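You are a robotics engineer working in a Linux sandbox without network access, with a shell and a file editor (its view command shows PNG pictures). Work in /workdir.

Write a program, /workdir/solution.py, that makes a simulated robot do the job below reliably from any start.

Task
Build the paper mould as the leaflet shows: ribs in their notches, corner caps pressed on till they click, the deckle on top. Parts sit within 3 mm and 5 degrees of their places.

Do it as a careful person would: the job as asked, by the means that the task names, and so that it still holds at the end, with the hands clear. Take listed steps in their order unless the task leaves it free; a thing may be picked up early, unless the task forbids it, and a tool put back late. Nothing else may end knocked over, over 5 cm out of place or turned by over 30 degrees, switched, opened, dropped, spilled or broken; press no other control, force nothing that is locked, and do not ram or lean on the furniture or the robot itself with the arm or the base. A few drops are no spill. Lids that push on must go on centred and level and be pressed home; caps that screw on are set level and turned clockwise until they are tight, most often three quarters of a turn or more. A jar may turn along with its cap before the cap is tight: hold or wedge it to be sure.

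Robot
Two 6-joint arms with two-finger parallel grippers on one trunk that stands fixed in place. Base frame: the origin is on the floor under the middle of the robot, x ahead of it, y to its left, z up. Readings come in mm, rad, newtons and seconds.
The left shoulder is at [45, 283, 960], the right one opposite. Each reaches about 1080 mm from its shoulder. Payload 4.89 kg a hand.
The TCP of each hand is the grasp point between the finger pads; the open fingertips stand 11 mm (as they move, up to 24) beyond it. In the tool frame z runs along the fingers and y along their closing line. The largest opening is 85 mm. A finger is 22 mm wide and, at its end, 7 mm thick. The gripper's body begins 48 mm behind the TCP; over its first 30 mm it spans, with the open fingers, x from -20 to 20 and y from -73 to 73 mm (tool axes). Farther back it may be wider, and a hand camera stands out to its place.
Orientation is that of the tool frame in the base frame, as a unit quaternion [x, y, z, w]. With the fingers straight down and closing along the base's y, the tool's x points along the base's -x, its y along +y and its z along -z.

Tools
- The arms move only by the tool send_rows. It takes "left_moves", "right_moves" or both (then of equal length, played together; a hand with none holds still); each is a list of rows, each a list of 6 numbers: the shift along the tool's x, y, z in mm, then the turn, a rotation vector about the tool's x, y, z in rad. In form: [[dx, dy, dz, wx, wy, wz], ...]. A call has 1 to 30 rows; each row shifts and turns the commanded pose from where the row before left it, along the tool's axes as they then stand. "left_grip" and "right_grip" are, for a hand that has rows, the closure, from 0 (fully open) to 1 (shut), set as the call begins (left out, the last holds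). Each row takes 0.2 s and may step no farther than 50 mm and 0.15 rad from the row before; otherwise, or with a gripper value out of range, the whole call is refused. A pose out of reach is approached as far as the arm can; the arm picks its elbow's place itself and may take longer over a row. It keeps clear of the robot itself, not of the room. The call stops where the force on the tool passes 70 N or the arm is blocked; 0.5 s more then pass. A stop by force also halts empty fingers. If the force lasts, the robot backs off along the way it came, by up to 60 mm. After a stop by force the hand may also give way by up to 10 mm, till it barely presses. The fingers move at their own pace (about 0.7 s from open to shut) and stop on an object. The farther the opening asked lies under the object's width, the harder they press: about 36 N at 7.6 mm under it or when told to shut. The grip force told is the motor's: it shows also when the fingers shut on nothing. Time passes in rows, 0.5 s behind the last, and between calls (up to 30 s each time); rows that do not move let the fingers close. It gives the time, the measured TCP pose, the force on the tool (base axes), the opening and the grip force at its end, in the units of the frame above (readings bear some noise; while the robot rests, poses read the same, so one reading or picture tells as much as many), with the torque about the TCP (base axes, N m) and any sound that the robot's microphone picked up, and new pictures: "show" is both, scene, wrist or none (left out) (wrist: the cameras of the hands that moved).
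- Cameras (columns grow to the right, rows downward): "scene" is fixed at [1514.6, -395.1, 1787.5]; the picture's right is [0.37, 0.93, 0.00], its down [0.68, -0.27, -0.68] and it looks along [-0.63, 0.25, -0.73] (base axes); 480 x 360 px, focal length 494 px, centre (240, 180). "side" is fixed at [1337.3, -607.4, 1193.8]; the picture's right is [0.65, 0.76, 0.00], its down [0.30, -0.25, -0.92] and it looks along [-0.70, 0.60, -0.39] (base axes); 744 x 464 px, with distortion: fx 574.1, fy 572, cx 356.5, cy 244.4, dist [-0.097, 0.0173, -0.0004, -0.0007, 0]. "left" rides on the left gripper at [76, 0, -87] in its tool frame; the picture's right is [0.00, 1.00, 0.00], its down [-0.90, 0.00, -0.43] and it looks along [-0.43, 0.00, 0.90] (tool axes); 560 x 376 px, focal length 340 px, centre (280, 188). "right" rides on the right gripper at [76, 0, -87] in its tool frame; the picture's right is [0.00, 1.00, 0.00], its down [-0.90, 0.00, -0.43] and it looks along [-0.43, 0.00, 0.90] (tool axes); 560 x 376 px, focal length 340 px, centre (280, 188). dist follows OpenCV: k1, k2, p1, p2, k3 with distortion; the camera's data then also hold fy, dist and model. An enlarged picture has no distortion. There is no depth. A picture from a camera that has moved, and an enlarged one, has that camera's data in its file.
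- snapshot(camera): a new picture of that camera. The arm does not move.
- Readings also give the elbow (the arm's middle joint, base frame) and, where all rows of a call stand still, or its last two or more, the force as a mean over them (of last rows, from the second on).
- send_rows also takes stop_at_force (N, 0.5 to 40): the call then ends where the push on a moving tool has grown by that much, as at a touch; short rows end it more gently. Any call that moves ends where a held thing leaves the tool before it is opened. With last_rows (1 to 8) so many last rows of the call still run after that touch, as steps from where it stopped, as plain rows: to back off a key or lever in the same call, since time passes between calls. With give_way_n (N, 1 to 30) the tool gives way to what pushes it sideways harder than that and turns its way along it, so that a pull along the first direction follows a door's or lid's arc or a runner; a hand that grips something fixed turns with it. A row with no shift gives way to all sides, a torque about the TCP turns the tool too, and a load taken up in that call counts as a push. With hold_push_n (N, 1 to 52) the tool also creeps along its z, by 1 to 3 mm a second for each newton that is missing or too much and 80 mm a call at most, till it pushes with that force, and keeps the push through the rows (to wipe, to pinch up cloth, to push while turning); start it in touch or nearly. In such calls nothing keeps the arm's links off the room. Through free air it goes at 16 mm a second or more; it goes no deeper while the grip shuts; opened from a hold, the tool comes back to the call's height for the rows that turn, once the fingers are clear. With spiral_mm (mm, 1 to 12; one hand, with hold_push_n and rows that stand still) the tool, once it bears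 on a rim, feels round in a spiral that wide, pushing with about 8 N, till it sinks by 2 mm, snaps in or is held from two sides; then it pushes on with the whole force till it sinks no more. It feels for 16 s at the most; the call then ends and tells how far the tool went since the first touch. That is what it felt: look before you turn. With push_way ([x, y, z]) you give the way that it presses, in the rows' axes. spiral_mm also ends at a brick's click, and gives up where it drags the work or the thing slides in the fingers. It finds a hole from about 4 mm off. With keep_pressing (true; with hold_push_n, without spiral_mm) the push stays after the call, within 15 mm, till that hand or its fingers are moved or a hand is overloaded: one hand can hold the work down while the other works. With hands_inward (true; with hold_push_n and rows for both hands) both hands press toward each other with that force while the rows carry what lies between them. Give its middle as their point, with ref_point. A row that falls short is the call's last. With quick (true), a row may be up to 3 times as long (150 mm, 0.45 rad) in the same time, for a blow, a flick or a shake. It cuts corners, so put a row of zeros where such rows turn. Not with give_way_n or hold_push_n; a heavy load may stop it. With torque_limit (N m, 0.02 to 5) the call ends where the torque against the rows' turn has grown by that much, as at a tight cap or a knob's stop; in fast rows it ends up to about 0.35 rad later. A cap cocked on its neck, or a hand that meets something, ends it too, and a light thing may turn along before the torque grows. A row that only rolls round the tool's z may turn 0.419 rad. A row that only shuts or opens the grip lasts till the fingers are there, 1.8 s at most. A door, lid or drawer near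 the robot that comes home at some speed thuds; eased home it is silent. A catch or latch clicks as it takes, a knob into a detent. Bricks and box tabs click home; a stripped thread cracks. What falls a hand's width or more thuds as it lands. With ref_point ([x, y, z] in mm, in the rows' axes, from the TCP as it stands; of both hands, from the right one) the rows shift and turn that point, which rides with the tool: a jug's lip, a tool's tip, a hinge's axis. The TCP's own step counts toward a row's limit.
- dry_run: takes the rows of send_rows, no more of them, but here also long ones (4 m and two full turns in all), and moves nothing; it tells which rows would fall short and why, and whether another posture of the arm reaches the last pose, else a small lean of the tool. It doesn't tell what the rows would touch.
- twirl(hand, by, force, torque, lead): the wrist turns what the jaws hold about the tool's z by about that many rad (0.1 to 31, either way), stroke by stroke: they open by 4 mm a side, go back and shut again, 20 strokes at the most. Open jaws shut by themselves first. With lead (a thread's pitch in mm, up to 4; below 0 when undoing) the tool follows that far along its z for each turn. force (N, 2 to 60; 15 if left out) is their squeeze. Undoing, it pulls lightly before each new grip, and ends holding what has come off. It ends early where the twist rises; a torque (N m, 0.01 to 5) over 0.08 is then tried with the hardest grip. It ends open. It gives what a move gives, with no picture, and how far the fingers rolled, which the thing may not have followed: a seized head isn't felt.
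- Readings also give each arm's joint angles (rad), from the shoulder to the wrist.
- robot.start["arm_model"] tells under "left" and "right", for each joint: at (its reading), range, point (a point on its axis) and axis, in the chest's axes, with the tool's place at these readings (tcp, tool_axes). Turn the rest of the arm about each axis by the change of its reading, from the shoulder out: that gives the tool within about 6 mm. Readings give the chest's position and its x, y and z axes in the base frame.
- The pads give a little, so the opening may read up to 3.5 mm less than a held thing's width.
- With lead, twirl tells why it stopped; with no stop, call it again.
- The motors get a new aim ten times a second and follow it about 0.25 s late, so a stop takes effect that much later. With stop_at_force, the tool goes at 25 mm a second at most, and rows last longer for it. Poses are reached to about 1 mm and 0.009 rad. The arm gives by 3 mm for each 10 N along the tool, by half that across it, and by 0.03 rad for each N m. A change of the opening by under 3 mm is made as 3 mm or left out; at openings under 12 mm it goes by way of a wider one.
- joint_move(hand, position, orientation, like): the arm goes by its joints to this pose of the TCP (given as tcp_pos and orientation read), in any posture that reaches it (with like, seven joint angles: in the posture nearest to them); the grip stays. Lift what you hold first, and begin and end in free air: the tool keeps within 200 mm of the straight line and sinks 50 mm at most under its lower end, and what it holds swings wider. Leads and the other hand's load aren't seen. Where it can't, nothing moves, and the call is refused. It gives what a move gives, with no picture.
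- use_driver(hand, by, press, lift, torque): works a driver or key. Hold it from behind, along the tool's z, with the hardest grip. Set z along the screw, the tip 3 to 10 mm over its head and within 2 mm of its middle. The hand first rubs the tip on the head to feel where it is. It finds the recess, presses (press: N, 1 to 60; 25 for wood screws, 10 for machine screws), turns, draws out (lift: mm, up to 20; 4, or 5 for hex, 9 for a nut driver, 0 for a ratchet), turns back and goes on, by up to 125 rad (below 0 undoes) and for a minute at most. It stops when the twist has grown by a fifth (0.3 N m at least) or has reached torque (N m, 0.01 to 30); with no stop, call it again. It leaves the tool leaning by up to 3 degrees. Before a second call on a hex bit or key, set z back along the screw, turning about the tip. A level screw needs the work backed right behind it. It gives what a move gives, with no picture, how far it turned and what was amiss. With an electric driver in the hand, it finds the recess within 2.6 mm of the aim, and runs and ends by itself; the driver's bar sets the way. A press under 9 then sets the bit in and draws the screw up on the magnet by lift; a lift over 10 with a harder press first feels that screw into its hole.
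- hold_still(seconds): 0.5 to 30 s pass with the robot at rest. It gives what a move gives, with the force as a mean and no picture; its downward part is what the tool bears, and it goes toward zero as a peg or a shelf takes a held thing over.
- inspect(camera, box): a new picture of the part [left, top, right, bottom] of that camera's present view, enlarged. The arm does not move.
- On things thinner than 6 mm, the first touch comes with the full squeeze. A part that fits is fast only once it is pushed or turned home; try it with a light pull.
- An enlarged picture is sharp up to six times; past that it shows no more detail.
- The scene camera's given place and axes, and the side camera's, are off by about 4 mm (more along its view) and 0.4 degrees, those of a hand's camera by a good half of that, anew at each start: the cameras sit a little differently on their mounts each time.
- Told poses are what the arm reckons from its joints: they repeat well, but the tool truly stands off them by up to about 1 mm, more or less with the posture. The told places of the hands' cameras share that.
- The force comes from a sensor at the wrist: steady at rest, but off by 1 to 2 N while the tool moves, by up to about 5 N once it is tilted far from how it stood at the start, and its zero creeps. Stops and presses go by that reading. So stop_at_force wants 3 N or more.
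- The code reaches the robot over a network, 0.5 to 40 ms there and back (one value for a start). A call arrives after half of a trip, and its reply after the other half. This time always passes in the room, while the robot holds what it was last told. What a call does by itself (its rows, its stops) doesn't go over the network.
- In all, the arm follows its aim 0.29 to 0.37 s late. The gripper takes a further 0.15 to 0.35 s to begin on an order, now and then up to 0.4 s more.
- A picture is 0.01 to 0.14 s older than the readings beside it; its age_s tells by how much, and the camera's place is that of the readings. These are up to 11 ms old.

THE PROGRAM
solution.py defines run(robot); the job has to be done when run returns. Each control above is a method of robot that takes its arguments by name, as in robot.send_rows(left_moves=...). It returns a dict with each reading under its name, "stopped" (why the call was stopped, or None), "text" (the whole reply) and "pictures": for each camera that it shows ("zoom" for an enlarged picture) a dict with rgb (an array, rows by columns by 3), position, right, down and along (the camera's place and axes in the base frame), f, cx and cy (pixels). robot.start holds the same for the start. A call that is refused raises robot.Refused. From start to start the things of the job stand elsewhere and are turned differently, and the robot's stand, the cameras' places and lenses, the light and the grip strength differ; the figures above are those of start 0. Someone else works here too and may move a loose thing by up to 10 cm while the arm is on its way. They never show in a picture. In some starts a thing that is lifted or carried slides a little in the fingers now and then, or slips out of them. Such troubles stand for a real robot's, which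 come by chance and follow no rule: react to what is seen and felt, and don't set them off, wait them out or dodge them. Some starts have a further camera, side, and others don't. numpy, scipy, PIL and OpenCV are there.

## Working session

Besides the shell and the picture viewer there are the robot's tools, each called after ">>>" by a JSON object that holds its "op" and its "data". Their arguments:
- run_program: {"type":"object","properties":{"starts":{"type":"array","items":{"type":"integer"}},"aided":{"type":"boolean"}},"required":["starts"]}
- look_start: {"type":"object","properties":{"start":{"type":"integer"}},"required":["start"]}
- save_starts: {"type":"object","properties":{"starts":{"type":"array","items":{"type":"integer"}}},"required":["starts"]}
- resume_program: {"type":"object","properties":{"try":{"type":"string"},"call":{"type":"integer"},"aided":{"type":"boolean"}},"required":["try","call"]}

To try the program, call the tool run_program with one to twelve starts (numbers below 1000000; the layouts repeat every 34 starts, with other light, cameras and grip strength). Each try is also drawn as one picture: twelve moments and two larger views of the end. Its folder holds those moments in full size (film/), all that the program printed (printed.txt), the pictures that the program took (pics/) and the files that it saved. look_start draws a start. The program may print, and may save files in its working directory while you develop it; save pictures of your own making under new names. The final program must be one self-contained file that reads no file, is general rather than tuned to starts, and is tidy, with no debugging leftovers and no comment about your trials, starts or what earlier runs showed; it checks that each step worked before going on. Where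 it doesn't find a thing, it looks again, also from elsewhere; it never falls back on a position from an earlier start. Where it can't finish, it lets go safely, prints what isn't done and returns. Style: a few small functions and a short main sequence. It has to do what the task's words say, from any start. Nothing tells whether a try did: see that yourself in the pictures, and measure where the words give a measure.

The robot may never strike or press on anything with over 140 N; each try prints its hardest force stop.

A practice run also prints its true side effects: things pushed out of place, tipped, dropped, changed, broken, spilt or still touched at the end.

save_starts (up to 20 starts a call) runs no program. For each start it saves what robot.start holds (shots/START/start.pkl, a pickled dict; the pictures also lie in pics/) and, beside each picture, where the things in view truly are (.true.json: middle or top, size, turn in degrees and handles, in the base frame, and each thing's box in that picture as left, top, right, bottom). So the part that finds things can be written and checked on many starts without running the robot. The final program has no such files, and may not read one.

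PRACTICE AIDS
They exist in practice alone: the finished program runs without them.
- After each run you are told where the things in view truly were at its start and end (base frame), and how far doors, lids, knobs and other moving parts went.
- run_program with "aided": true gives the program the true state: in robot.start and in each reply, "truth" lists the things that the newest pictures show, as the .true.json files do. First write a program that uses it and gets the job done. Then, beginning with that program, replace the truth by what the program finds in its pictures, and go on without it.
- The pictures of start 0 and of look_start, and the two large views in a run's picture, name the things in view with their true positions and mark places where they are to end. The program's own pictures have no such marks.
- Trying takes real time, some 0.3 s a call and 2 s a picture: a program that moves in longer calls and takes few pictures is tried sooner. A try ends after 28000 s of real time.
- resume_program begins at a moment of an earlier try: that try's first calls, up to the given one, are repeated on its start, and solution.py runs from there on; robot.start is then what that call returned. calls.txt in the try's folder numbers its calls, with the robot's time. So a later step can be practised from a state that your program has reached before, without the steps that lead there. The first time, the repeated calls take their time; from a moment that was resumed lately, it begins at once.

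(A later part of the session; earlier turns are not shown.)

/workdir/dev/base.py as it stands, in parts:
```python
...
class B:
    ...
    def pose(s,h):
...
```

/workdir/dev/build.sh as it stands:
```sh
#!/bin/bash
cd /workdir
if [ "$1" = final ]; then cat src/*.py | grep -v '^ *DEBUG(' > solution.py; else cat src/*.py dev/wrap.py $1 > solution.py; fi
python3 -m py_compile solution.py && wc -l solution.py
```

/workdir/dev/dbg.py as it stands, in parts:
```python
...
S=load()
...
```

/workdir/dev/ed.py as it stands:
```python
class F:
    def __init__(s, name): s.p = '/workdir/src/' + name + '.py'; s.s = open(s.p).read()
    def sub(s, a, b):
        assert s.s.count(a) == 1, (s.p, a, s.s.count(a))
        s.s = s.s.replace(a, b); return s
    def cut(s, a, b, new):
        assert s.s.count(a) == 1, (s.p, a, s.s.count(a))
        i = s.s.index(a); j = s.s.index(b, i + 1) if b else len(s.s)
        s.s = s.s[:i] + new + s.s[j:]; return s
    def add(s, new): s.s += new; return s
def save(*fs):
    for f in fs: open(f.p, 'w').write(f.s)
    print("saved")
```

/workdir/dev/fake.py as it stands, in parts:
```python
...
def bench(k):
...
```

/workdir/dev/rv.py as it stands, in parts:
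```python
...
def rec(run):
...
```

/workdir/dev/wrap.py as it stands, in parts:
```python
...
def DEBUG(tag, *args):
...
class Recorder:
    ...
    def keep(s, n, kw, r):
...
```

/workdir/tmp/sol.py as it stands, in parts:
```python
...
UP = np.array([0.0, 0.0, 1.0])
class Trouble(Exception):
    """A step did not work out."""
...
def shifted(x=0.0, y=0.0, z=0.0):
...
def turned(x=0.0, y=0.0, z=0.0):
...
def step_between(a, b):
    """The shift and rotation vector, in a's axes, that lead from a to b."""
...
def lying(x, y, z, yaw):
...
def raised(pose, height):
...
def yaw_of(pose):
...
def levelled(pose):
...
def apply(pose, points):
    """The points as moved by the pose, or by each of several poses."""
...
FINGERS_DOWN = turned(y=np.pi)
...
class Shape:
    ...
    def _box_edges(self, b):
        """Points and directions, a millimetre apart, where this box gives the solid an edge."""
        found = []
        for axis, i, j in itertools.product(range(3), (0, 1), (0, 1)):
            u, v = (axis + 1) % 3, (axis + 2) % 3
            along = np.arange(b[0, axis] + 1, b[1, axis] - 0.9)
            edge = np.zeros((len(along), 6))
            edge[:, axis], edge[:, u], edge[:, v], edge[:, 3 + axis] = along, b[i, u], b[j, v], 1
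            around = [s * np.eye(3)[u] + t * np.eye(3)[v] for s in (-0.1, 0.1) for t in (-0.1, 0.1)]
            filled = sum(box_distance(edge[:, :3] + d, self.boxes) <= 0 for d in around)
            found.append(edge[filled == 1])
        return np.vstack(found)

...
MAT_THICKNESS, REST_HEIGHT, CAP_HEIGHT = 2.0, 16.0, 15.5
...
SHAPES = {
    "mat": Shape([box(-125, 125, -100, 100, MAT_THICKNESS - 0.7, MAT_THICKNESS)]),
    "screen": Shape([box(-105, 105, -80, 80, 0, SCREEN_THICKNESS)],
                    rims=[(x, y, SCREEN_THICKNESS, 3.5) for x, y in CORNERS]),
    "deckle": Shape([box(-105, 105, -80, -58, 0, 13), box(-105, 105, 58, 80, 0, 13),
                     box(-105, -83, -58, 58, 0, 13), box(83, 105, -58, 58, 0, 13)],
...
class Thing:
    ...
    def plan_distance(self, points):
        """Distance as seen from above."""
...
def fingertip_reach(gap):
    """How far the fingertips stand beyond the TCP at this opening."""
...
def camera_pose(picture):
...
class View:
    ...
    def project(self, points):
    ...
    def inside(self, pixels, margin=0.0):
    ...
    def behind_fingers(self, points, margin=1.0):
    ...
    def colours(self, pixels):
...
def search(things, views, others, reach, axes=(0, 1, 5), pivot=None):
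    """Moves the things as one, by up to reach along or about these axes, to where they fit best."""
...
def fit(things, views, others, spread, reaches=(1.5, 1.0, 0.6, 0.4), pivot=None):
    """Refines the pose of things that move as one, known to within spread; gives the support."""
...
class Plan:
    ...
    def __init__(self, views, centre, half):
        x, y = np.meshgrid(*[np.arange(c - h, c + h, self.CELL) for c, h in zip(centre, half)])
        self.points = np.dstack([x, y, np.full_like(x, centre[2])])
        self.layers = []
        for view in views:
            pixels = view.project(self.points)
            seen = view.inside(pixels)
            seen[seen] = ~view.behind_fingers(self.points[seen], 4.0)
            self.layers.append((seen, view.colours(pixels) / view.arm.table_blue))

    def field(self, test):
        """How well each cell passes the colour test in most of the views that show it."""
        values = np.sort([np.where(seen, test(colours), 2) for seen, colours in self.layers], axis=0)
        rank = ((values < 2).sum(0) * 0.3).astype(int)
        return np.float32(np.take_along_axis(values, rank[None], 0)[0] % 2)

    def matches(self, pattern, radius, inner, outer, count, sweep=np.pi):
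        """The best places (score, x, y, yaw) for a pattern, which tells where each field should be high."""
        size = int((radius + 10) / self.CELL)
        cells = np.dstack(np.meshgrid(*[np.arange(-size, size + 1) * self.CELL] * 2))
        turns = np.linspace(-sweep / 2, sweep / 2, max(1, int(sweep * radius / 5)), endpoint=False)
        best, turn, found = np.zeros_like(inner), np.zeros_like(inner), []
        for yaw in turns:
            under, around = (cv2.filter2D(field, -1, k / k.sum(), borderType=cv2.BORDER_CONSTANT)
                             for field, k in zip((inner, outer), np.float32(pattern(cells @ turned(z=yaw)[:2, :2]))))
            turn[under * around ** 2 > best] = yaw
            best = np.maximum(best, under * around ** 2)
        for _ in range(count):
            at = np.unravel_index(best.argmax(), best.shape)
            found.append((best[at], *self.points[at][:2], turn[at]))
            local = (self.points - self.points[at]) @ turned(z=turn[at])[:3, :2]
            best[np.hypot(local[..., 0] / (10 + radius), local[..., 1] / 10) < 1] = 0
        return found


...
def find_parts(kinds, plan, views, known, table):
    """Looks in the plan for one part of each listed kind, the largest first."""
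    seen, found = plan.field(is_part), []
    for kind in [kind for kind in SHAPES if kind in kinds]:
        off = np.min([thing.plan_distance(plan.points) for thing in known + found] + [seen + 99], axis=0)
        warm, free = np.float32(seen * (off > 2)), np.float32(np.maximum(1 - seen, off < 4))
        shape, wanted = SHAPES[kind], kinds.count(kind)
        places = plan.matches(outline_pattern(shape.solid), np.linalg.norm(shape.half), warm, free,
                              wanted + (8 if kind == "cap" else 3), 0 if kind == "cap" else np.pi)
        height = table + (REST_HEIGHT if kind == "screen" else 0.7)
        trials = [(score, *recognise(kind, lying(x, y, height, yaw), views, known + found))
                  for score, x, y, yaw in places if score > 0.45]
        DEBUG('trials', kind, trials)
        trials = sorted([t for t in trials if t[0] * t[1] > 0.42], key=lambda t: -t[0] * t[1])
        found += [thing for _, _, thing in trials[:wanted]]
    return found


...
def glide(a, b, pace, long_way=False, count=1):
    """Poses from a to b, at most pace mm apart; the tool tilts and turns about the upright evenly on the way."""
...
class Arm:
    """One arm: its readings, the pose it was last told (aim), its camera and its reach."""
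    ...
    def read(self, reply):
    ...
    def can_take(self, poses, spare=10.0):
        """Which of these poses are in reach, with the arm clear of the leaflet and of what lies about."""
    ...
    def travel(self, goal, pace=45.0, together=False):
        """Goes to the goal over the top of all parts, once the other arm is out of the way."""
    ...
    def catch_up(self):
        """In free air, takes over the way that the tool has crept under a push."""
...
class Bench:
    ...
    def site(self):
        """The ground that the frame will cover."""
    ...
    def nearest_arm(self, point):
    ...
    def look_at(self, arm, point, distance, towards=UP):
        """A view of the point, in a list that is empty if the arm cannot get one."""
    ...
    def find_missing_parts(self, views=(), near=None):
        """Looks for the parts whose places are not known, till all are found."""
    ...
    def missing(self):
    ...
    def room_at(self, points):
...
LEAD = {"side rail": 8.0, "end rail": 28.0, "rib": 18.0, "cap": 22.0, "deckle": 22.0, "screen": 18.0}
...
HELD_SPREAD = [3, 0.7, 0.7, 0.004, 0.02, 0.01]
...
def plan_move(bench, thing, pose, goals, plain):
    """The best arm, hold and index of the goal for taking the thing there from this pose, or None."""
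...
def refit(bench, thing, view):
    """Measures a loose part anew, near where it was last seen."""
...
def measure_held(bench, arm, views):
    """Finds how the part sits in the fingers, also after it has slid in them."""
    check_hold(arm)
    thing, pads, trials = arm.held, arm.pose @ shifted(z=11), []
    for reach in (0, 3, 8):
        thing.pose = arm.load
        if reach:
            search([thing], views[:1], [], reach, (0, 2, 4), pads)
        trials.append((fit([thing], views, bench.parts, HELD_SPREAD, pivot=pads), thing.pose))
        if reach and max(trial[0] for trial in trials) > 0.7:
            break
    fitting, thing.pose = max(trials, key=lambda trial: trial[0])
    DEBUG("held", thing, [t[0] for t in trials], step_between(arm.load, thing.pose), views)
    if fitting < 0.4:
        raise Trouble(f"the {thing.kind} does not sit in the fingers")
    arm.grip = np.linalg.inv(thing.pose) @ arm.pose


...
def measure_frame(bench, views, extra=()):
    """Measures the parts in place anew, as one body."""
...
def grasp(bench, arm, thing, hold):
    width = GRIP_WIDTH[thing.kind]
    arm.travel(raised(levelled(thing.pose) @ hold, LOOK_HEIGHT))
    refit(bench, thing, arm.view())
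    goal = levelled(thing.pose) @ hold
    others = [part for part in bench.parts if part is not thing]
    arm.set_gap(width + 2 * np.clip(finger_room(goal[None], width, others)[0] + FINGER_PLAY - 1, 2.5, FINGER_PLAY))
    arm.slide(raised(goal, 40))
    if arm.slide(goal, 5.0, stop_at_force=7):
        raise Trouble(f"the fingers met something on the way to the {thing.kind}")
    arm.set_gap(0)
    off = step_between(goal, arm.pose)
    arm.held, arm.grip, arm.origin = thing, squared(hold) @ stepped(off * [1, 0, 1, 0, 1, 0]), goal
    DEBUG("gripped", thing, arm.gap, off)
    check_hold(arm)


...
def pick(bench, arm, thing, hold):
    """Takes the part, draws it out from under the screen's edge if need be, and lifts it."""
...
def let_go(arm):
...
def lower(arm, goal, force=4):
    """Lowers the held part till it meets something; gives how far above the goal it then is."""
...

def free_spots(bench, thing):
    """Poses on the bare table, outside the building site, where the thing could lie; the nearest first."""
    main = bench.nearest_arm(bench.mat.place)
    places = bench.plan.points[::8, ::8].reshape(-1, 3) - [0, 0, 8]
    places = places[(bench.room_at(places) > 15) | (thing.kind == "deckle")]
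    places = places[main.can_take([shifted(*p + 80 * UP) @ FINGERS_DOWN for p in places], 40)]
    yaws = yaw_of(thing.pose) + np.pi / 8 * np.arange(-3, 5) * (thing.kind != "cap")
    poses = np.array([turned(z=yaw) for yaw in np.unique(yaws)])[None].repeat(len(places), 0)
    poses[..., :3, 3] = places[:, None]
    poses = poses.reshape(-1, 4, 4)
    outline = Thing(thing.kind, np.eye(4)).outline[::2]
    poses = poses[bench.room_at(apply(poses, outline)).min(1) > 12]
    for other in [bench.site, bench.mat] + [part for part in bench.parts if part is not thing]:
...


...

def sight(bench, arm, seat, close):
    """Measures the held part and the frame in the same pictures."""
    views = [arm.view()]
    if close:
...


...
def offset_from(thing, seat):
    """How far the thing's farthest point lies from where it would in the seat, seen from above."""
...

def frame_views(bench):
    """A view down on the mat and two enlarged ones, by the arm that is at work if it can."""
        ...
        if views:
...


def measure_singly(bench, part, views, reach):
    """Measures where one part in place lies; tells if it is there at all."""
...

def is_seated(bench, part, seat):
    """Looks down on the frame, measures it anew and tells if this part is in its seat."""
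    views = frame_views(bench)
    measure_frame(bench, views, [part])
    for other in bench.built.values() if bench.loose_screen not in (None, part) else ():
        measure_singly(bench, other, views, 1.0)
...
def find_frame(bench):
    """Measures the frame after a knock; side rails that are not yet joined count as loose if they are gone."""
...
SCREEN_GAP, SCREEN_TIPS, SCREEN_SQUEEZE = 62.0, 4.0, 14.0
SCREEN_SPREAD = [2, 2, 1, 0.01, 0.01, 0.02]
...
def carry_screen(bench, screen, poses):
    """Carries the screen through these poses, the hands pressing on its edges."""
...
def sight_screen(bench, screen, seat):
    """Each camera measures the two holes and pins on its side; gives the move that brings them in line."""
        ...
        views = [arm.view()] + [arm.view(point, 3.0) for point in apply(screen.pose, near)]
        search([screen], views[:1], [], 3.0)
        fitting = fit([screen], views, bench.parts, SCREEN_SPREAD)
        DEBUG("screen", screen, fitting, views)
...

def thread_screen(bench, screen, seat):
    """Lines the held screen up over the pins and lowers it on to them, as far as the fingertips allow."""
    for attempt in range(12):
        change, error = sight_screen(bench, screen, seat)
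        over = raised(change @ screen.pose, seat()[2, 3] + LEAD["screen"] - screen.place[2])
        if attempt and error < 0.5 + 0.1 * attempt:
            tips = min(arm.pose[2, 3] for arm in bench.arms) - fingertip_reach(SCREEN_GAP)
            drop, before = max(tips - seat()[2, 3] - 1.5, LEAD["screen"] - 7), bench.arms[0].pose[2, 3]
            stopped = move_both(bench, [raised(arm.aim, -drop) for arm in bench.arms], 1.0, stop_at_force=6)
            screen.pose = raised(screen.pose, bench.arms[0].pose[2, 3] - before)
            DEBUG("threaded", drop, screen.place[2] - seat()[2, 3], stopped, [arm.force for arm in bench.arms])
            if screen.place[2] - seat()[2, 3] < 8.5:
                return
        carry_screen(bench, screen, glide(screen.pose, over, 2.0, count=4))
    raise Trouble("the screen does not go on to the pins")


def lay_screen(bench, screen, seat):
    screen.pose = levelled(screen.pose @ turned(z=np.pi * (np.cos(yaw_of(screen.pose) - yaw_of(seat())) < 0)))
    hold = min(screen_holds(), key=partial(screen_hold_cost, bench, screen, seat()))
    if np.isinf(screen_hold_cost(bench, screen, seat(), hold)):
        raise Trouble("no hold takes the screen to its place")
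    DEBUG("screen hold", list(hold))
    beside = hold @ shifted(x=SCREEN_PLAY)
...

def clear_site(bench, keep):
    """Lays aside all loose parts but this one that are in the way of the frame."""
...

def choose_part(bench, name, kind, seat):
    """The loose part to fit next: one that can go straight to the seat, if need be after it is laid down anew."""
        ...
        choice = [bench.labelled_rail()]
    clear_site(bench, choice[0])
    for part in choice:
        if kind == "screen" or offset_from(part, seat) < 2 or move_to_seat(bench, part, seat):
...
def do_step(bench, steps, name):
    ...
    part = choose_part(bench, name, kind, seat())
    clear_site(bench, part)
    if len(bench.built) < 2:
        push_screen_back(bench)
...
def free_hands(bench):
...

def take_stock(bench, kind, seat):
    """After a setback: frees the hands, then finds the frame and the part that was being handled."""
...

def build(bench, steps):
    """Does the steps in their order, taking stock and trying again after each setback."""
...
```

```bash
cd /workdir/dev; cat > t20.py <<'EOF'
from rv import *
log,dump=rec('020_start106')
st=log[0][2]
mount={}
class B: pass
b=B(); b.robot=B(); b.robot.start=dict(st); b.table=740
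b.robot.start['pictures']={k:{**p,'rgb':cv2.imdecode(p['rgb'],1)} for k,p in st['pictures'].items()}
arms={s:S.Arm(b,s) for s in('left','right')}
last={}
n=0
for i,(name,kw,r) in enumerate(log):
    if name=='send_rows':
        for s in arms: last[s]=(np.array(r[s+'_tcp_pos']),r['t'])
        prev=None
    elif name in('snapshot','inspect') and 60<i<140:
        s=kw['camera']; p=list(r['pictures'].values())[0]
        T=S.camera_pose(p)@np.linalg.inv(arms[s].told_mount)
        print(i,name,s,(T[:3,3]-last[s][0]).round(2),round(r.get('t',0)-last[s][1],2),p.get('age_s'), r.get(s+'_tcp_pos') and (np.array(r[s+'_tcp_pos'])-last[s][0]).round(2))
EOF
python3 t20.py | head -50; grep -h carry ../runs/020_start106/log.txt ../runs/020_start113/log.txt| head -24
```

```text
61 snapshot right [-0.3   0.02  0.26] -104.8 0.023 None
66 snapshot right [-0.54  0.07  0.01] -113.0 0.032 None
68 snapshot right [1.29 1.19 0.16] -117.2 0.021 None
75 snapshot right [-0.06  0.07  0.16] -129.2 0.043 None
77 snapshot right [-0.24 -0.2   0.41] -131.4 0.021 None
78 inspect right [-0.24 -0.2   0.41] -131.4 0.027 None
80 snapshot right [-0.19 -0.22  0.15] -133.2 0.049 None
81 inspect right [-0.19 -0.22  0.15] -133.2 0.023 None
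87 snapshot right [-0.31 -0.39  0.9 ] -142.2 0.019 None
88 inspect right [-0.34 -0.38  0.99] -142.2 0.049 None
89 inspect right [-0.36 -0.37  1.09] -142.2 0.022 None
91 snapshot right [-0.11  0.03  0.22] -144.3 0.024 None
98 snapshot right [1.53 0.47 0.49] -157.8 0.019 None
100 snapshot right [1.77 0.23 0.43] -159.9 0.05 None
101 inspect right [1.77 0.22 0.43] -159.9 0.023 None
105 snapshot right [2.11 0.42 0.4 ] -165.1 0.027 None
106 inspect right [2.1  0.42 0.4 ] -165.1 0.033 None
108 snapshot right [1.75 0.71 0.26] -166.9 0.032 None
109 inspect right [1.75 0.71 0.26] -166.9 0.039 None
115 snapshot right [1.57 0.44 0.73] -175.8 0.039 None
116 inspect right [1.57 0.42 0.73] -175.8 0.036 None
117 inspect right [1.66 0.39 0.83] -175.8 0.042 None
119 snapshot right [-0.55 -0.33  0.17] -182.0 0.043 None
126 snapshot right [ 0.72 -0.78  0.47] -193.2 0.024 None
128 snapshot right [ 1.02 -0.78  0.29] -195.2 0.046 None
129 inspect right [ 1.02 -0.78  0.29] -195.2 0.042 None
131 snapshot right [ 1.19 -1.05  0.12] -197.0 0.051 None
132 inspect right [ 1.19 -1.05  0.12] -197.0 0.047 None
138 snapshot right [ 0.58 -0.99  0.85] -208.7 0.047 None
139 inspect right [ 0.48 -1.    0.75] -208.7 0.02 None
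#296 carry 209.94 [-15.4  -1.1   1.9] [14.8  0.9  0.1]
#297 carry 210.13 [-14.   -1.8  -0.6] [13.7  0.3  0. ]
#298 carry 210.22 [-14.   -2.1  -1. ] [13.2  1.  -0.1]
#299 carry 210.31 [-14.3  -1.2  -0.7] [14.3  1.1 -0.2]
#300 carry 210.02 [-15.4  -1.5  -0.2] [14.7  0.4  0.2]
#301 carry 209.92 [-14.6  -1.7  -0.1] [13.1  0.5 -1. ]
#308 carry 210.23 [-15.2  -1.3  -0.4] [14.9 -0.8 -0.2]
#315 carry 209.91 [-13.9  -1.1  -0.1] [14.3 -1.   0. ]
#302 carry 209.93 [-14.3   0.2   1.5] [13.6  0.1 -0.2]
#303 carry 210.42 [-13.8   0.3  -1.2] [14.1 -0.7 -1.4]
#304 carry 209.85 [-13.6   0.1  -0.7] [13.2  0.4 -0.9]
#305 carry 210.16 [-14.1   0.   -0.5] [13.5  1.  -0.8]
#306 carry 210.09 [-15.1  -0.4  -1.4] [14.9  0.9 -1.1]
#307 carry 210.18 [-15.1  -0.4  -1. ] [14.2  1.  -1. ]
#314 carry 210.15 [-13.5  -0.7  -0.6] [13.9  1.3 -0.4]
#321 carry 210.16 [-14.5  -1.2  -0.8] [14.8  1.8 -0.7]
```

```bash
cd /workdir/dev; cat > t20.py <<'EOF'
from rv import *
from scipy.spatial.transform import Rotation
log,dump=rec('020_start106')
st=log[0][2]
class B: pass
b=B(); b.robot=B(); b.robot.start=dict(st); b.table=740
b.robot.start['pictures']={k:{**p,'rgb':cv2.imdecode(p['rgb'],1)} for k,p in st['pictures'].items()}
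arms={s:S.Arm(b,s) for s in('left','right')}
print(arms['right'].told_mount.round(3))
for i,(name,kw,r) in enumerate(log):
    if name=='send_rows':
        for s in arms: arms[s].read(r)
        if 94<i<104: print(i,r['t'],r['right_tcp_pos'],r['right_orientation'],len(kw.get('right_moves',[])),np.round(kw['right_moves'][-1],2))
    elif name in('snapshot',) and 60<i<200:
        s=kw['camera']; p=list(r['pictures'].values())[0]
        T=S.camera_pose(p)@np.linalg.inv(arms[s].told_mount)
        d=S.step_between(arms[s].pose,T)
        print(i,s,d[:3].round(2),(d[3:]*1e3).round(1),arms[s].gap,arms[s].pose[:3,3],round(np.degrees(S.yaw_of(T))))
print(log[100][2].keys(), log[100][2]['text'])
EOF
python3 t20.py | head -70
```

```text
[[ -0.    -0.9   -0.43  74.54]
 [  1.    -0.     0.     0.18]
 [ -0.    -0.43   0.9  -87.08]
 [  0.     0.     0.     1.  ]]
61 right [ 0.3  -0.   -0.26] [0.1 0.7 0.8] 22.0 [ 480.7 -222.7  785.1] 176
66 right [ 0.54  0.03 -0.01] [-0.2  0.1  0.4] 85.2 [ 480.4 -222.7  836.1] 176
68 right [ 1.75  0.04 -0.17] [ 0.5 -0.4 -0.5] 85.2 [689.2  55.2 837.2] 44
75 right [ 0.06  0.07 -0.16] [0.8 1.4 0.9] 22.0 [ 700.1 -101.2  827.8] 179
77 right [ 0.24 -0.2  -0.41] [-0.2  1.5  0.6] 22.0 [ 700.3 -101.3  780.2] 180
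80 right [ 0.19 -0.22 -0.15] [1.1 0.9 0.4] 22.0 [ 700.1 -100.1  780.6] 180
87 right [ 0.66 -0.39 -0.69] [-0.4 -0.8 -0.6] 85.2 [730.3 -30.7 909.3] -180
91 right [ 0.11  0.03 -0.22] [ 0.2 -0.1 -0.3] 85.2 [ 692.5 -256.   836.4] -179
95 151.0 [692.7, -255.8, 771.1] [-0.006, 1.0, -0.002, 0.003] 1 [ 0. -0. -0.  0. -0.  0.]
96 152.1 [692.4, -255.8, 786.0] [-0.006, 1.0, -0.002, 0.003] 2 [ 0.  -0.  -7.5  0.  -0.   0. ]
97 157.8 [699.2, 37.6, 827.9] [1.0, -0.002, -0.002, 0.003] 25 [ -1.46 -12.69  -0.4   -0.    -0.    -0.14]
98 right [ 1.53 -0.47 -0.5 ] [ 1.3 -0.9 -1.3] 22.0 [699.2  37.6 827.9] 0
99 159.9 [699.9, 37.3, 780.0] [1.0, 0.0, -0.004, 0.004] 7 [ 0.03 -0.    3.   -0.   -0.    0.  ]
100 right [ 1.77 -0.23 -0.44] [2.  1.2 1. ] 22.0 [699.9  37.3 780. ] 0
102 161.8 [699.6, 37.8, 780.4] [1.0, 0.001, -0.003, 0.004] 5 [ 0.03 -0.    3.    0.   -0.    0.  ]
103 163.4 [699.6, 38.0, 780.7] [1.0, 0.0, -0.003, 0.004] 5 [ 0.03 -0.    3.    0.    0.   -0.  ]
105 right [ 2.1  -0.42 -0.41] [ 3.  -0.4 -1. ] 22.0 [700.1  38.  780.5] 0
108 right [ 1.74 -0.71 -0.28] [ 1.   0.1 -0.5] 22.0 [699.3  37.9 780.3] 0
115 right [ 1.74 -0.43  0.01] [ 2.1 -0.3  1.2] 84.8 [667.7 -31.  910. ] 0
119 right [ 0.54 -0.35 -0.17] [-0.2  0.7 -0.2] 84.8 [ 625.3 -165.4  834.5] 179
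126 right [ 0.79 -0.71 -0.48] [-0.4 -0.7  0.5] 22.0 [604.8 -32.7 827.3] -90
128 right [ 0.78 -1.02 -0.29] [-0.3 -3.3 -0.3] 22.0 [604.9 -32.2 800.4] -90
131 right [ 1.06 -1.19 -0.12] [-1.5 -2.3 -0.6] 22.0 [604.7 -31.3 800.4] -90
138 right [ 1.26 -0.56 -0.35] [ 1.5 -0.7  1.1] 85.2 [700.3   0.5 909.8] -90
142 right [ 0.75 -0.22 -0.05] [ 0.4 -0.7 -0.3] 85.2 [ 480.2 -222.3  835.2] 176
149 right [ 0.93 -0.81 -0.07] [ 0.7 -1.6  0.3] 22.0 [792.  -31.9 825.5] -90
151 right [ 0.74 -0.91 -0.29] [ 0.8 -2.9  1.7] 22.0 [793.2 -31.8 799.6] -89
158 right [ 1.16 -0.55 -0.47] [ 1.  -1.4 -0.8] 84.8 [701.2   0.8 909.6] -90
162 right [ 1.3  -0.72 -0.23] [-1.  -1.3  1.6] 84.8 [ 863.5 -193.9  829.1] -78
169 right [ 0.57 -0.75 -0.32] [-1.6 -2.7  1.9] 8.0 [647.3 -31.3 830.4] -90
171 right [ 0.74 -1.06 -0.28] [ 1.8 -1.1  1.4] 8.0 [647.3 -31.2 793.6] -90
178 right [ 0.84 -1.19 -0.43] [-1.  -1.4 -0. ] 8.0 [648.  -31.4 793.2] -90
185 right [ 1.08 -0.82 -0.47] [ 1.  -0.8  0.7] 84.8 [699.7   1.  909.1] -90
189 right [ 1.04 -1.08 -0.52] [ 1.3 -1.2  0.1] 84.8 [ 914.3 -193.4  829.8] -85
196 right [ 0.83 -1.09 -0.43] [-0.5 -1.4  0.4] 8.0 [680.6 -30.8 831.1] -89
198 right [ 0.78 -1.11 -0.03] [ 1.3 -1.8  0.3] 8.0 [680.8 -31.4 794.3] -90
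dict_keys(['stopped', 'text', 'taken', 'pictures']) taken
```

```bash
cd /workdir/dev; python3 - <<'EOF'
from ed import *
g=F('b_gfind'); d=F('d_bench'); e=F('e_handle'); f=F('f_main')
# 4: blank out known parts
g.cut('        self.layers = []\n','    def matches(','''        self.layers = []
        for view in views:
            pixels = view.project(self.points)
            seen = view.inside(pixels)
            seen[seen] = ~view.behind_fingers(self.points[seen], 4.0)
            self.layers.append((view, seen, view.colours(pixels) / view.arm.table_blue))

    def blank(self, things):
        """Takes the cells that these things hide out of each view."""
        for view, seen, _ in self.layers if things else ():
            hidden = np.zeros(view.rgb.shape[:2], np.uint8)
            for thing in things:
                for b in thing.shape.solid + [[-1.5], [1.5]]:
                    corners = apply(thing.pose, list(itertools.product(*b.T)))
                    if apply(np.linalg.inv(view.camera), corners)[:, 2].min() > 30:
                        cv2.fillConvexPoly(hidden, cv2.convexHull(np.int32(np.rint(view.project(corners)))), 1)
            column, row = np.rint(view.project(self.points[seen])).astype(int).T
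            seen[seen] = hidden[row, column] == 0

    def field(self, test):
        """How well each cell passes the colour test in most of the views that show it."""
        values = np.sort([np.where(seen, test(colours), 2) for _, seen, colours in self.layers], axis=0)
        rank = ((values < 2).sum(0) * 0.3).astype(int)
        return np.float32(np.take_along_axis(values, rank[None], 0)[0] % 2)

''')
g.sub('''    seen, found = plan.field(is_part), []
    for kind in [kind for kind in SHAPES if kind in kinds]:
''','''    found = []
    plan.blank(known)
    for kind in [kind for kind in SHAPES if kind in kinds]:
        seen = plan.field(is_part)
''')
g.sub('''        found += [thing for _, _, thing in trials[:wanted]]
''','''        new = [thing for _, _, thing in trials[:wanted]]
        plan.blank(new)
        found += new
''')
# 3
e.cut('    for reach in (0, 3, 8):\n','    fitting, thing.pose = max(','''    for reach, axes in ((0, ()), (2.5, (0, 1, 2)), (3, (0, 2, 4)), (8, (0, 2, 4))):
        thing.pose = arm.load
        if reach:
            search([thing], views[:1], [], reach, axes, pads)
        trials.append((fit([thing], views, bench.parts, HELD_SPREAD, (2, 1.5, 1, 0.6, 0.4), pads), thing.pose))
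        if reach and max(trial[0] for trial in trials) > 0.7:
            break
''')
# 6
e.sub('''    refit(bench, thing, arm.view())
    goal = levelled(thing.pose) @ hold
''','''    refit(bench, thing, arm.view())
    arm.catch_up()
    goal = levelled(thing.pose) @ hold
''')
# 1
e.cut('def frame_views(bench):','def measure_singly','''def frame_views(bench, detail=None):
    """A view down on the mat, or on a detail there, and enlarged ones; by the arm that is at work if it can."""
    for arm in sorted(bench.arms, key=lambda arm: (arm.parked, np.linalg.norm(arm.base - bench.mat.place))):
        views = bench.look_at(arm, bench.mat.place + 20 * UP if detail is None else detail, 260)
        if views and detail is not None:
            return views + [arm.view(detail, 3.0)]
        if views:
            return views + [arm.view(point, 2.0) for point in apply(bench.mat.pose, [[-60, 0, 20], [60, 0, 20]])]
    raise Trouble("neither arm can look at the mat")


''')
e.sub('''    views = frame_views(bench)
    measure_frame(bench, views, [part])
''','''    views = frame_views(bench, part.place if part.kind == "cap" else None)
    measure_frame(bench, views, [part])
''')
# 5
e.cut('def free_spots(','def sight(','''def free_spots(bench, thing, avoid):
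    """Poses on the bare table or the mat where the thing could lie clear of that ground; the best first."""
    main = bench.nearest_arm(bench.mat.place)
    places = bench.plan.points[::8, ::8].reshape(-1, 3) - [0, 0, 8]
    places = places[(bench.room_at(places) > 15) | (thing.kind == "deckle")]
    places = places[main.can_take([shifted(*p + 80 * UP) @ FINGERS_DOWN for p in places], 40)]
    yaws = yaw_of(thing.pose) + np.pi / 8 * np.arange(-3, 5) * (thing.kind != "cap")
    poses = np.array([turned(z=yaw) for yaw in np.unique(yaws)])[None].repeat(len(places), 0)
    poses[..., :3, 3] = places[:, None]
    poses = poses.reshape(-1, 4, 4)
    outline = Thing(thing.kind, np.eye(4)).outline[::2]
    poses = poses[bench.room_at(apply(poses, outline)).min(1) > 12]
    points = apply(poses, outline)
    off_mat = bench.mat.plan_distance(points)
    poses[off_mat.max(1) < 0, 2, 3] += MAT_THICKNESS
    room = np.min([other.plan_distance(points).min(1) - 14 * (other.kind == "screen")
                   for other in [avoid] + bench.parts if other is not thing], axis=0)
    turn = np.abs(np.cross(poses[:, :3, 0], thing.pose[:3, 0])[:, 2])
    cost = np.linalg.norm(poses[:, :3, 3] - thing.place, axis=1) + 40 * turn + 40 * np.maximum(24 - room, 0)
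    usable = (room > 14) & ((off_mat.min(1) > 2) | (off_mat.max(1) < 0))
    return poses[usable][np.argsort(cost[usable])]


def set_aside(bench, thing, avoid=None):
    """Lays a loose part on a free spot from which it can later be taken to the mat; tells if it could."""
    on_mat = [bench.mat.pose @ shifted(z=30) @ turned(z=k * np.pi / 2) for k in range(4)]
    for spot in free_spots(bench, thing, avoid or bench.site)[::3][:80]:
        move = plan_move(bench, thing, thing.pose, [spot], False)
        if move and plan_move(bench, thing, spot, on_mat, True):
            arm, hold, _ = move
            DEBUG("aside", thing, spot, arm.side, hold)
            pick(bench, arm, thing, hold)
            arm.travel(raised(spot @ arm.grip, 15), 30.0)
            measure_held(bench, arm, [arm.view()])
            lower(arm, spot)
            let_go(arm)
            thing.pose = lying(*thing.place[:2], spot[2, 3], yaw_of(thing.pose))
            refit(bench, thing, arm.view())
            return True
    return False


''')
f.cut('def clear_site(','def choose_part','''def clear_site(bench, keep, seat):
    """Lays aside the loose parts, but for this one, that are in the way of its seat or of later ones."""
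    place = Thing(keep.kind, seat)
    for _ in range(2):
        others = [part for part in bench.loose if part is not keep and part.kind != "screen"]
        for part in others:
            if place.plan_distance(part.outline).min() < 16:
                if not set_aside(bench, part) and bench.site.plan_distance(part.outline).min() < 2:
                    set_aside(bench, part, place)
            elif part.kind != keep.kind and bench.site.plan_distance(part.outline).min() < 20:
                set_aside(bench, part)
    for part in others:
        if place.plan_distance(part.outline).min() < 2:
            raise Trouble(f"a {part.kind} lies in the way and cannot be moved")


''')
f.sub('    clear_site(bench, choice[0])\n','    clear_site(bench, choice[0], seat)\n')
f.sub('    clear_site(bench, part)\n','    clear_site(bench, part, seat())\n')
# 2
f.cut('            drop, before = max(','        carry_screen(bench, screen, glide(screen.pose, over','''            drop = max(tips - seat()[2, 3] - 1.5, LEAD["screen"] - 7)
            free = sum(arm.force[2] for arm in bench.arms)
            carry_screen(bench, screen, glide(screen.pose, raised(screen.pose, -drop), 1.0))
            DEBUG("threaded", drop, screen.place[2] - seat()[2, 3], [arm.force for arm in bench.arms])
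            if sum(arm.force[2] for arm in bench.arms) - free < 8:
                return
''')
f.sub('''        search([screen], views[:1], [], 3.0)
        fitting = fit([screen], views, bench.parts, SCREEN_SPREAD)''','''        search([screen], views[:1], [], 3.0, (0, 1, 2))
        fitting = fit([screen], views, bench.parts, SCREEN_SPREAD)''')
f.cut('def take_stock(','def build(','''def came_to_rest_in(bench, kind, seat):
    """Tells if a part that is not accounted for has ended up in this seat, and notes it if so."""
    part = Thing(kind, seat())
    bench.loose.append(part)
    try:
        if is_seated(bench, part, seat):
            return True
    except Trouble:
        pass
    bench.loose.remove(part)
    return False


def take_stock(bench, kind, seat):
    """After a setback: frees the hands, then finds the frame and the part that was being handled."""
    free_hands(bench)
    part, bench.at_hand = bench.at_hand, None
    doubted = [other for other in bench.loose if other is part or other.kind == kind and bench.setbacks > 1]
    bench.loose = [other for other in bench.loose if other not in doubted]
    near_seat = part and part.kind == kind and offset_from(part, seat()) < 15
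    if not (near_seat and came_to_rest_in(bench, kind, seat)):
        find_frame(bench)
    if bench.missing():
        bench.find_missing_parts(near=part and part.place)


''')
save(g,d,e,f)
EOF
cd ..; dev/build.sh
```

```text
saved
1696 solution.py
```

```bash
cd /workdir/dev; python3 - <<'EOF'
from ed import *
f=F('f_main')
f.sub("search([screen], views[:1], [], 3.0, (0, 1, 2))","search([screen], views[:1], [], 3.0)")
f.cut('def thread_screen(','def lay_screen','''def thread_screen(bench, screen, seat):
    """Lines the held screen up over the pins and lowers it on to them, as far as the fingertips allow."""
    def sink(depth):
        carry_screen(bench, screen, glide(screen.pose, raised(screen.pose, -depth), 1.0, count=3))
        return sum(arm.force[2] for arm in bench.arms)

    for attempt in range(12):
        change, error = sight_screen(bench, screen, seat)
        height = screen.place[2] - seat()[2, 3]
        over = raised(change @ screen.pose, LEAD["screen"] - height)
        if attempt and error < 0.5 + 0.1 * attempt:
            free = sum(arm.force[2] for arm in bench.arms)
            borne = sink(height - 8.5) - free
            DEBUG("threaded", height, borne)
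            if borne < 8:
                tips = min(arm.pose[2, 3] for arm in bench.arms) - fingertip_reach(SCREEN_GAP)
                sink(max(tips - seat()[2, 3] - 1.5, 1.5))
                return
        carry_screen(bench, screen, glide(screen.pose, over, 2.0, count=4))
    raise Trouble("the screen does not go on to the pins")


''')
save(f)
EOF
cd ..; dev/build.sh
```

```text
saved
1701 solution.py
```

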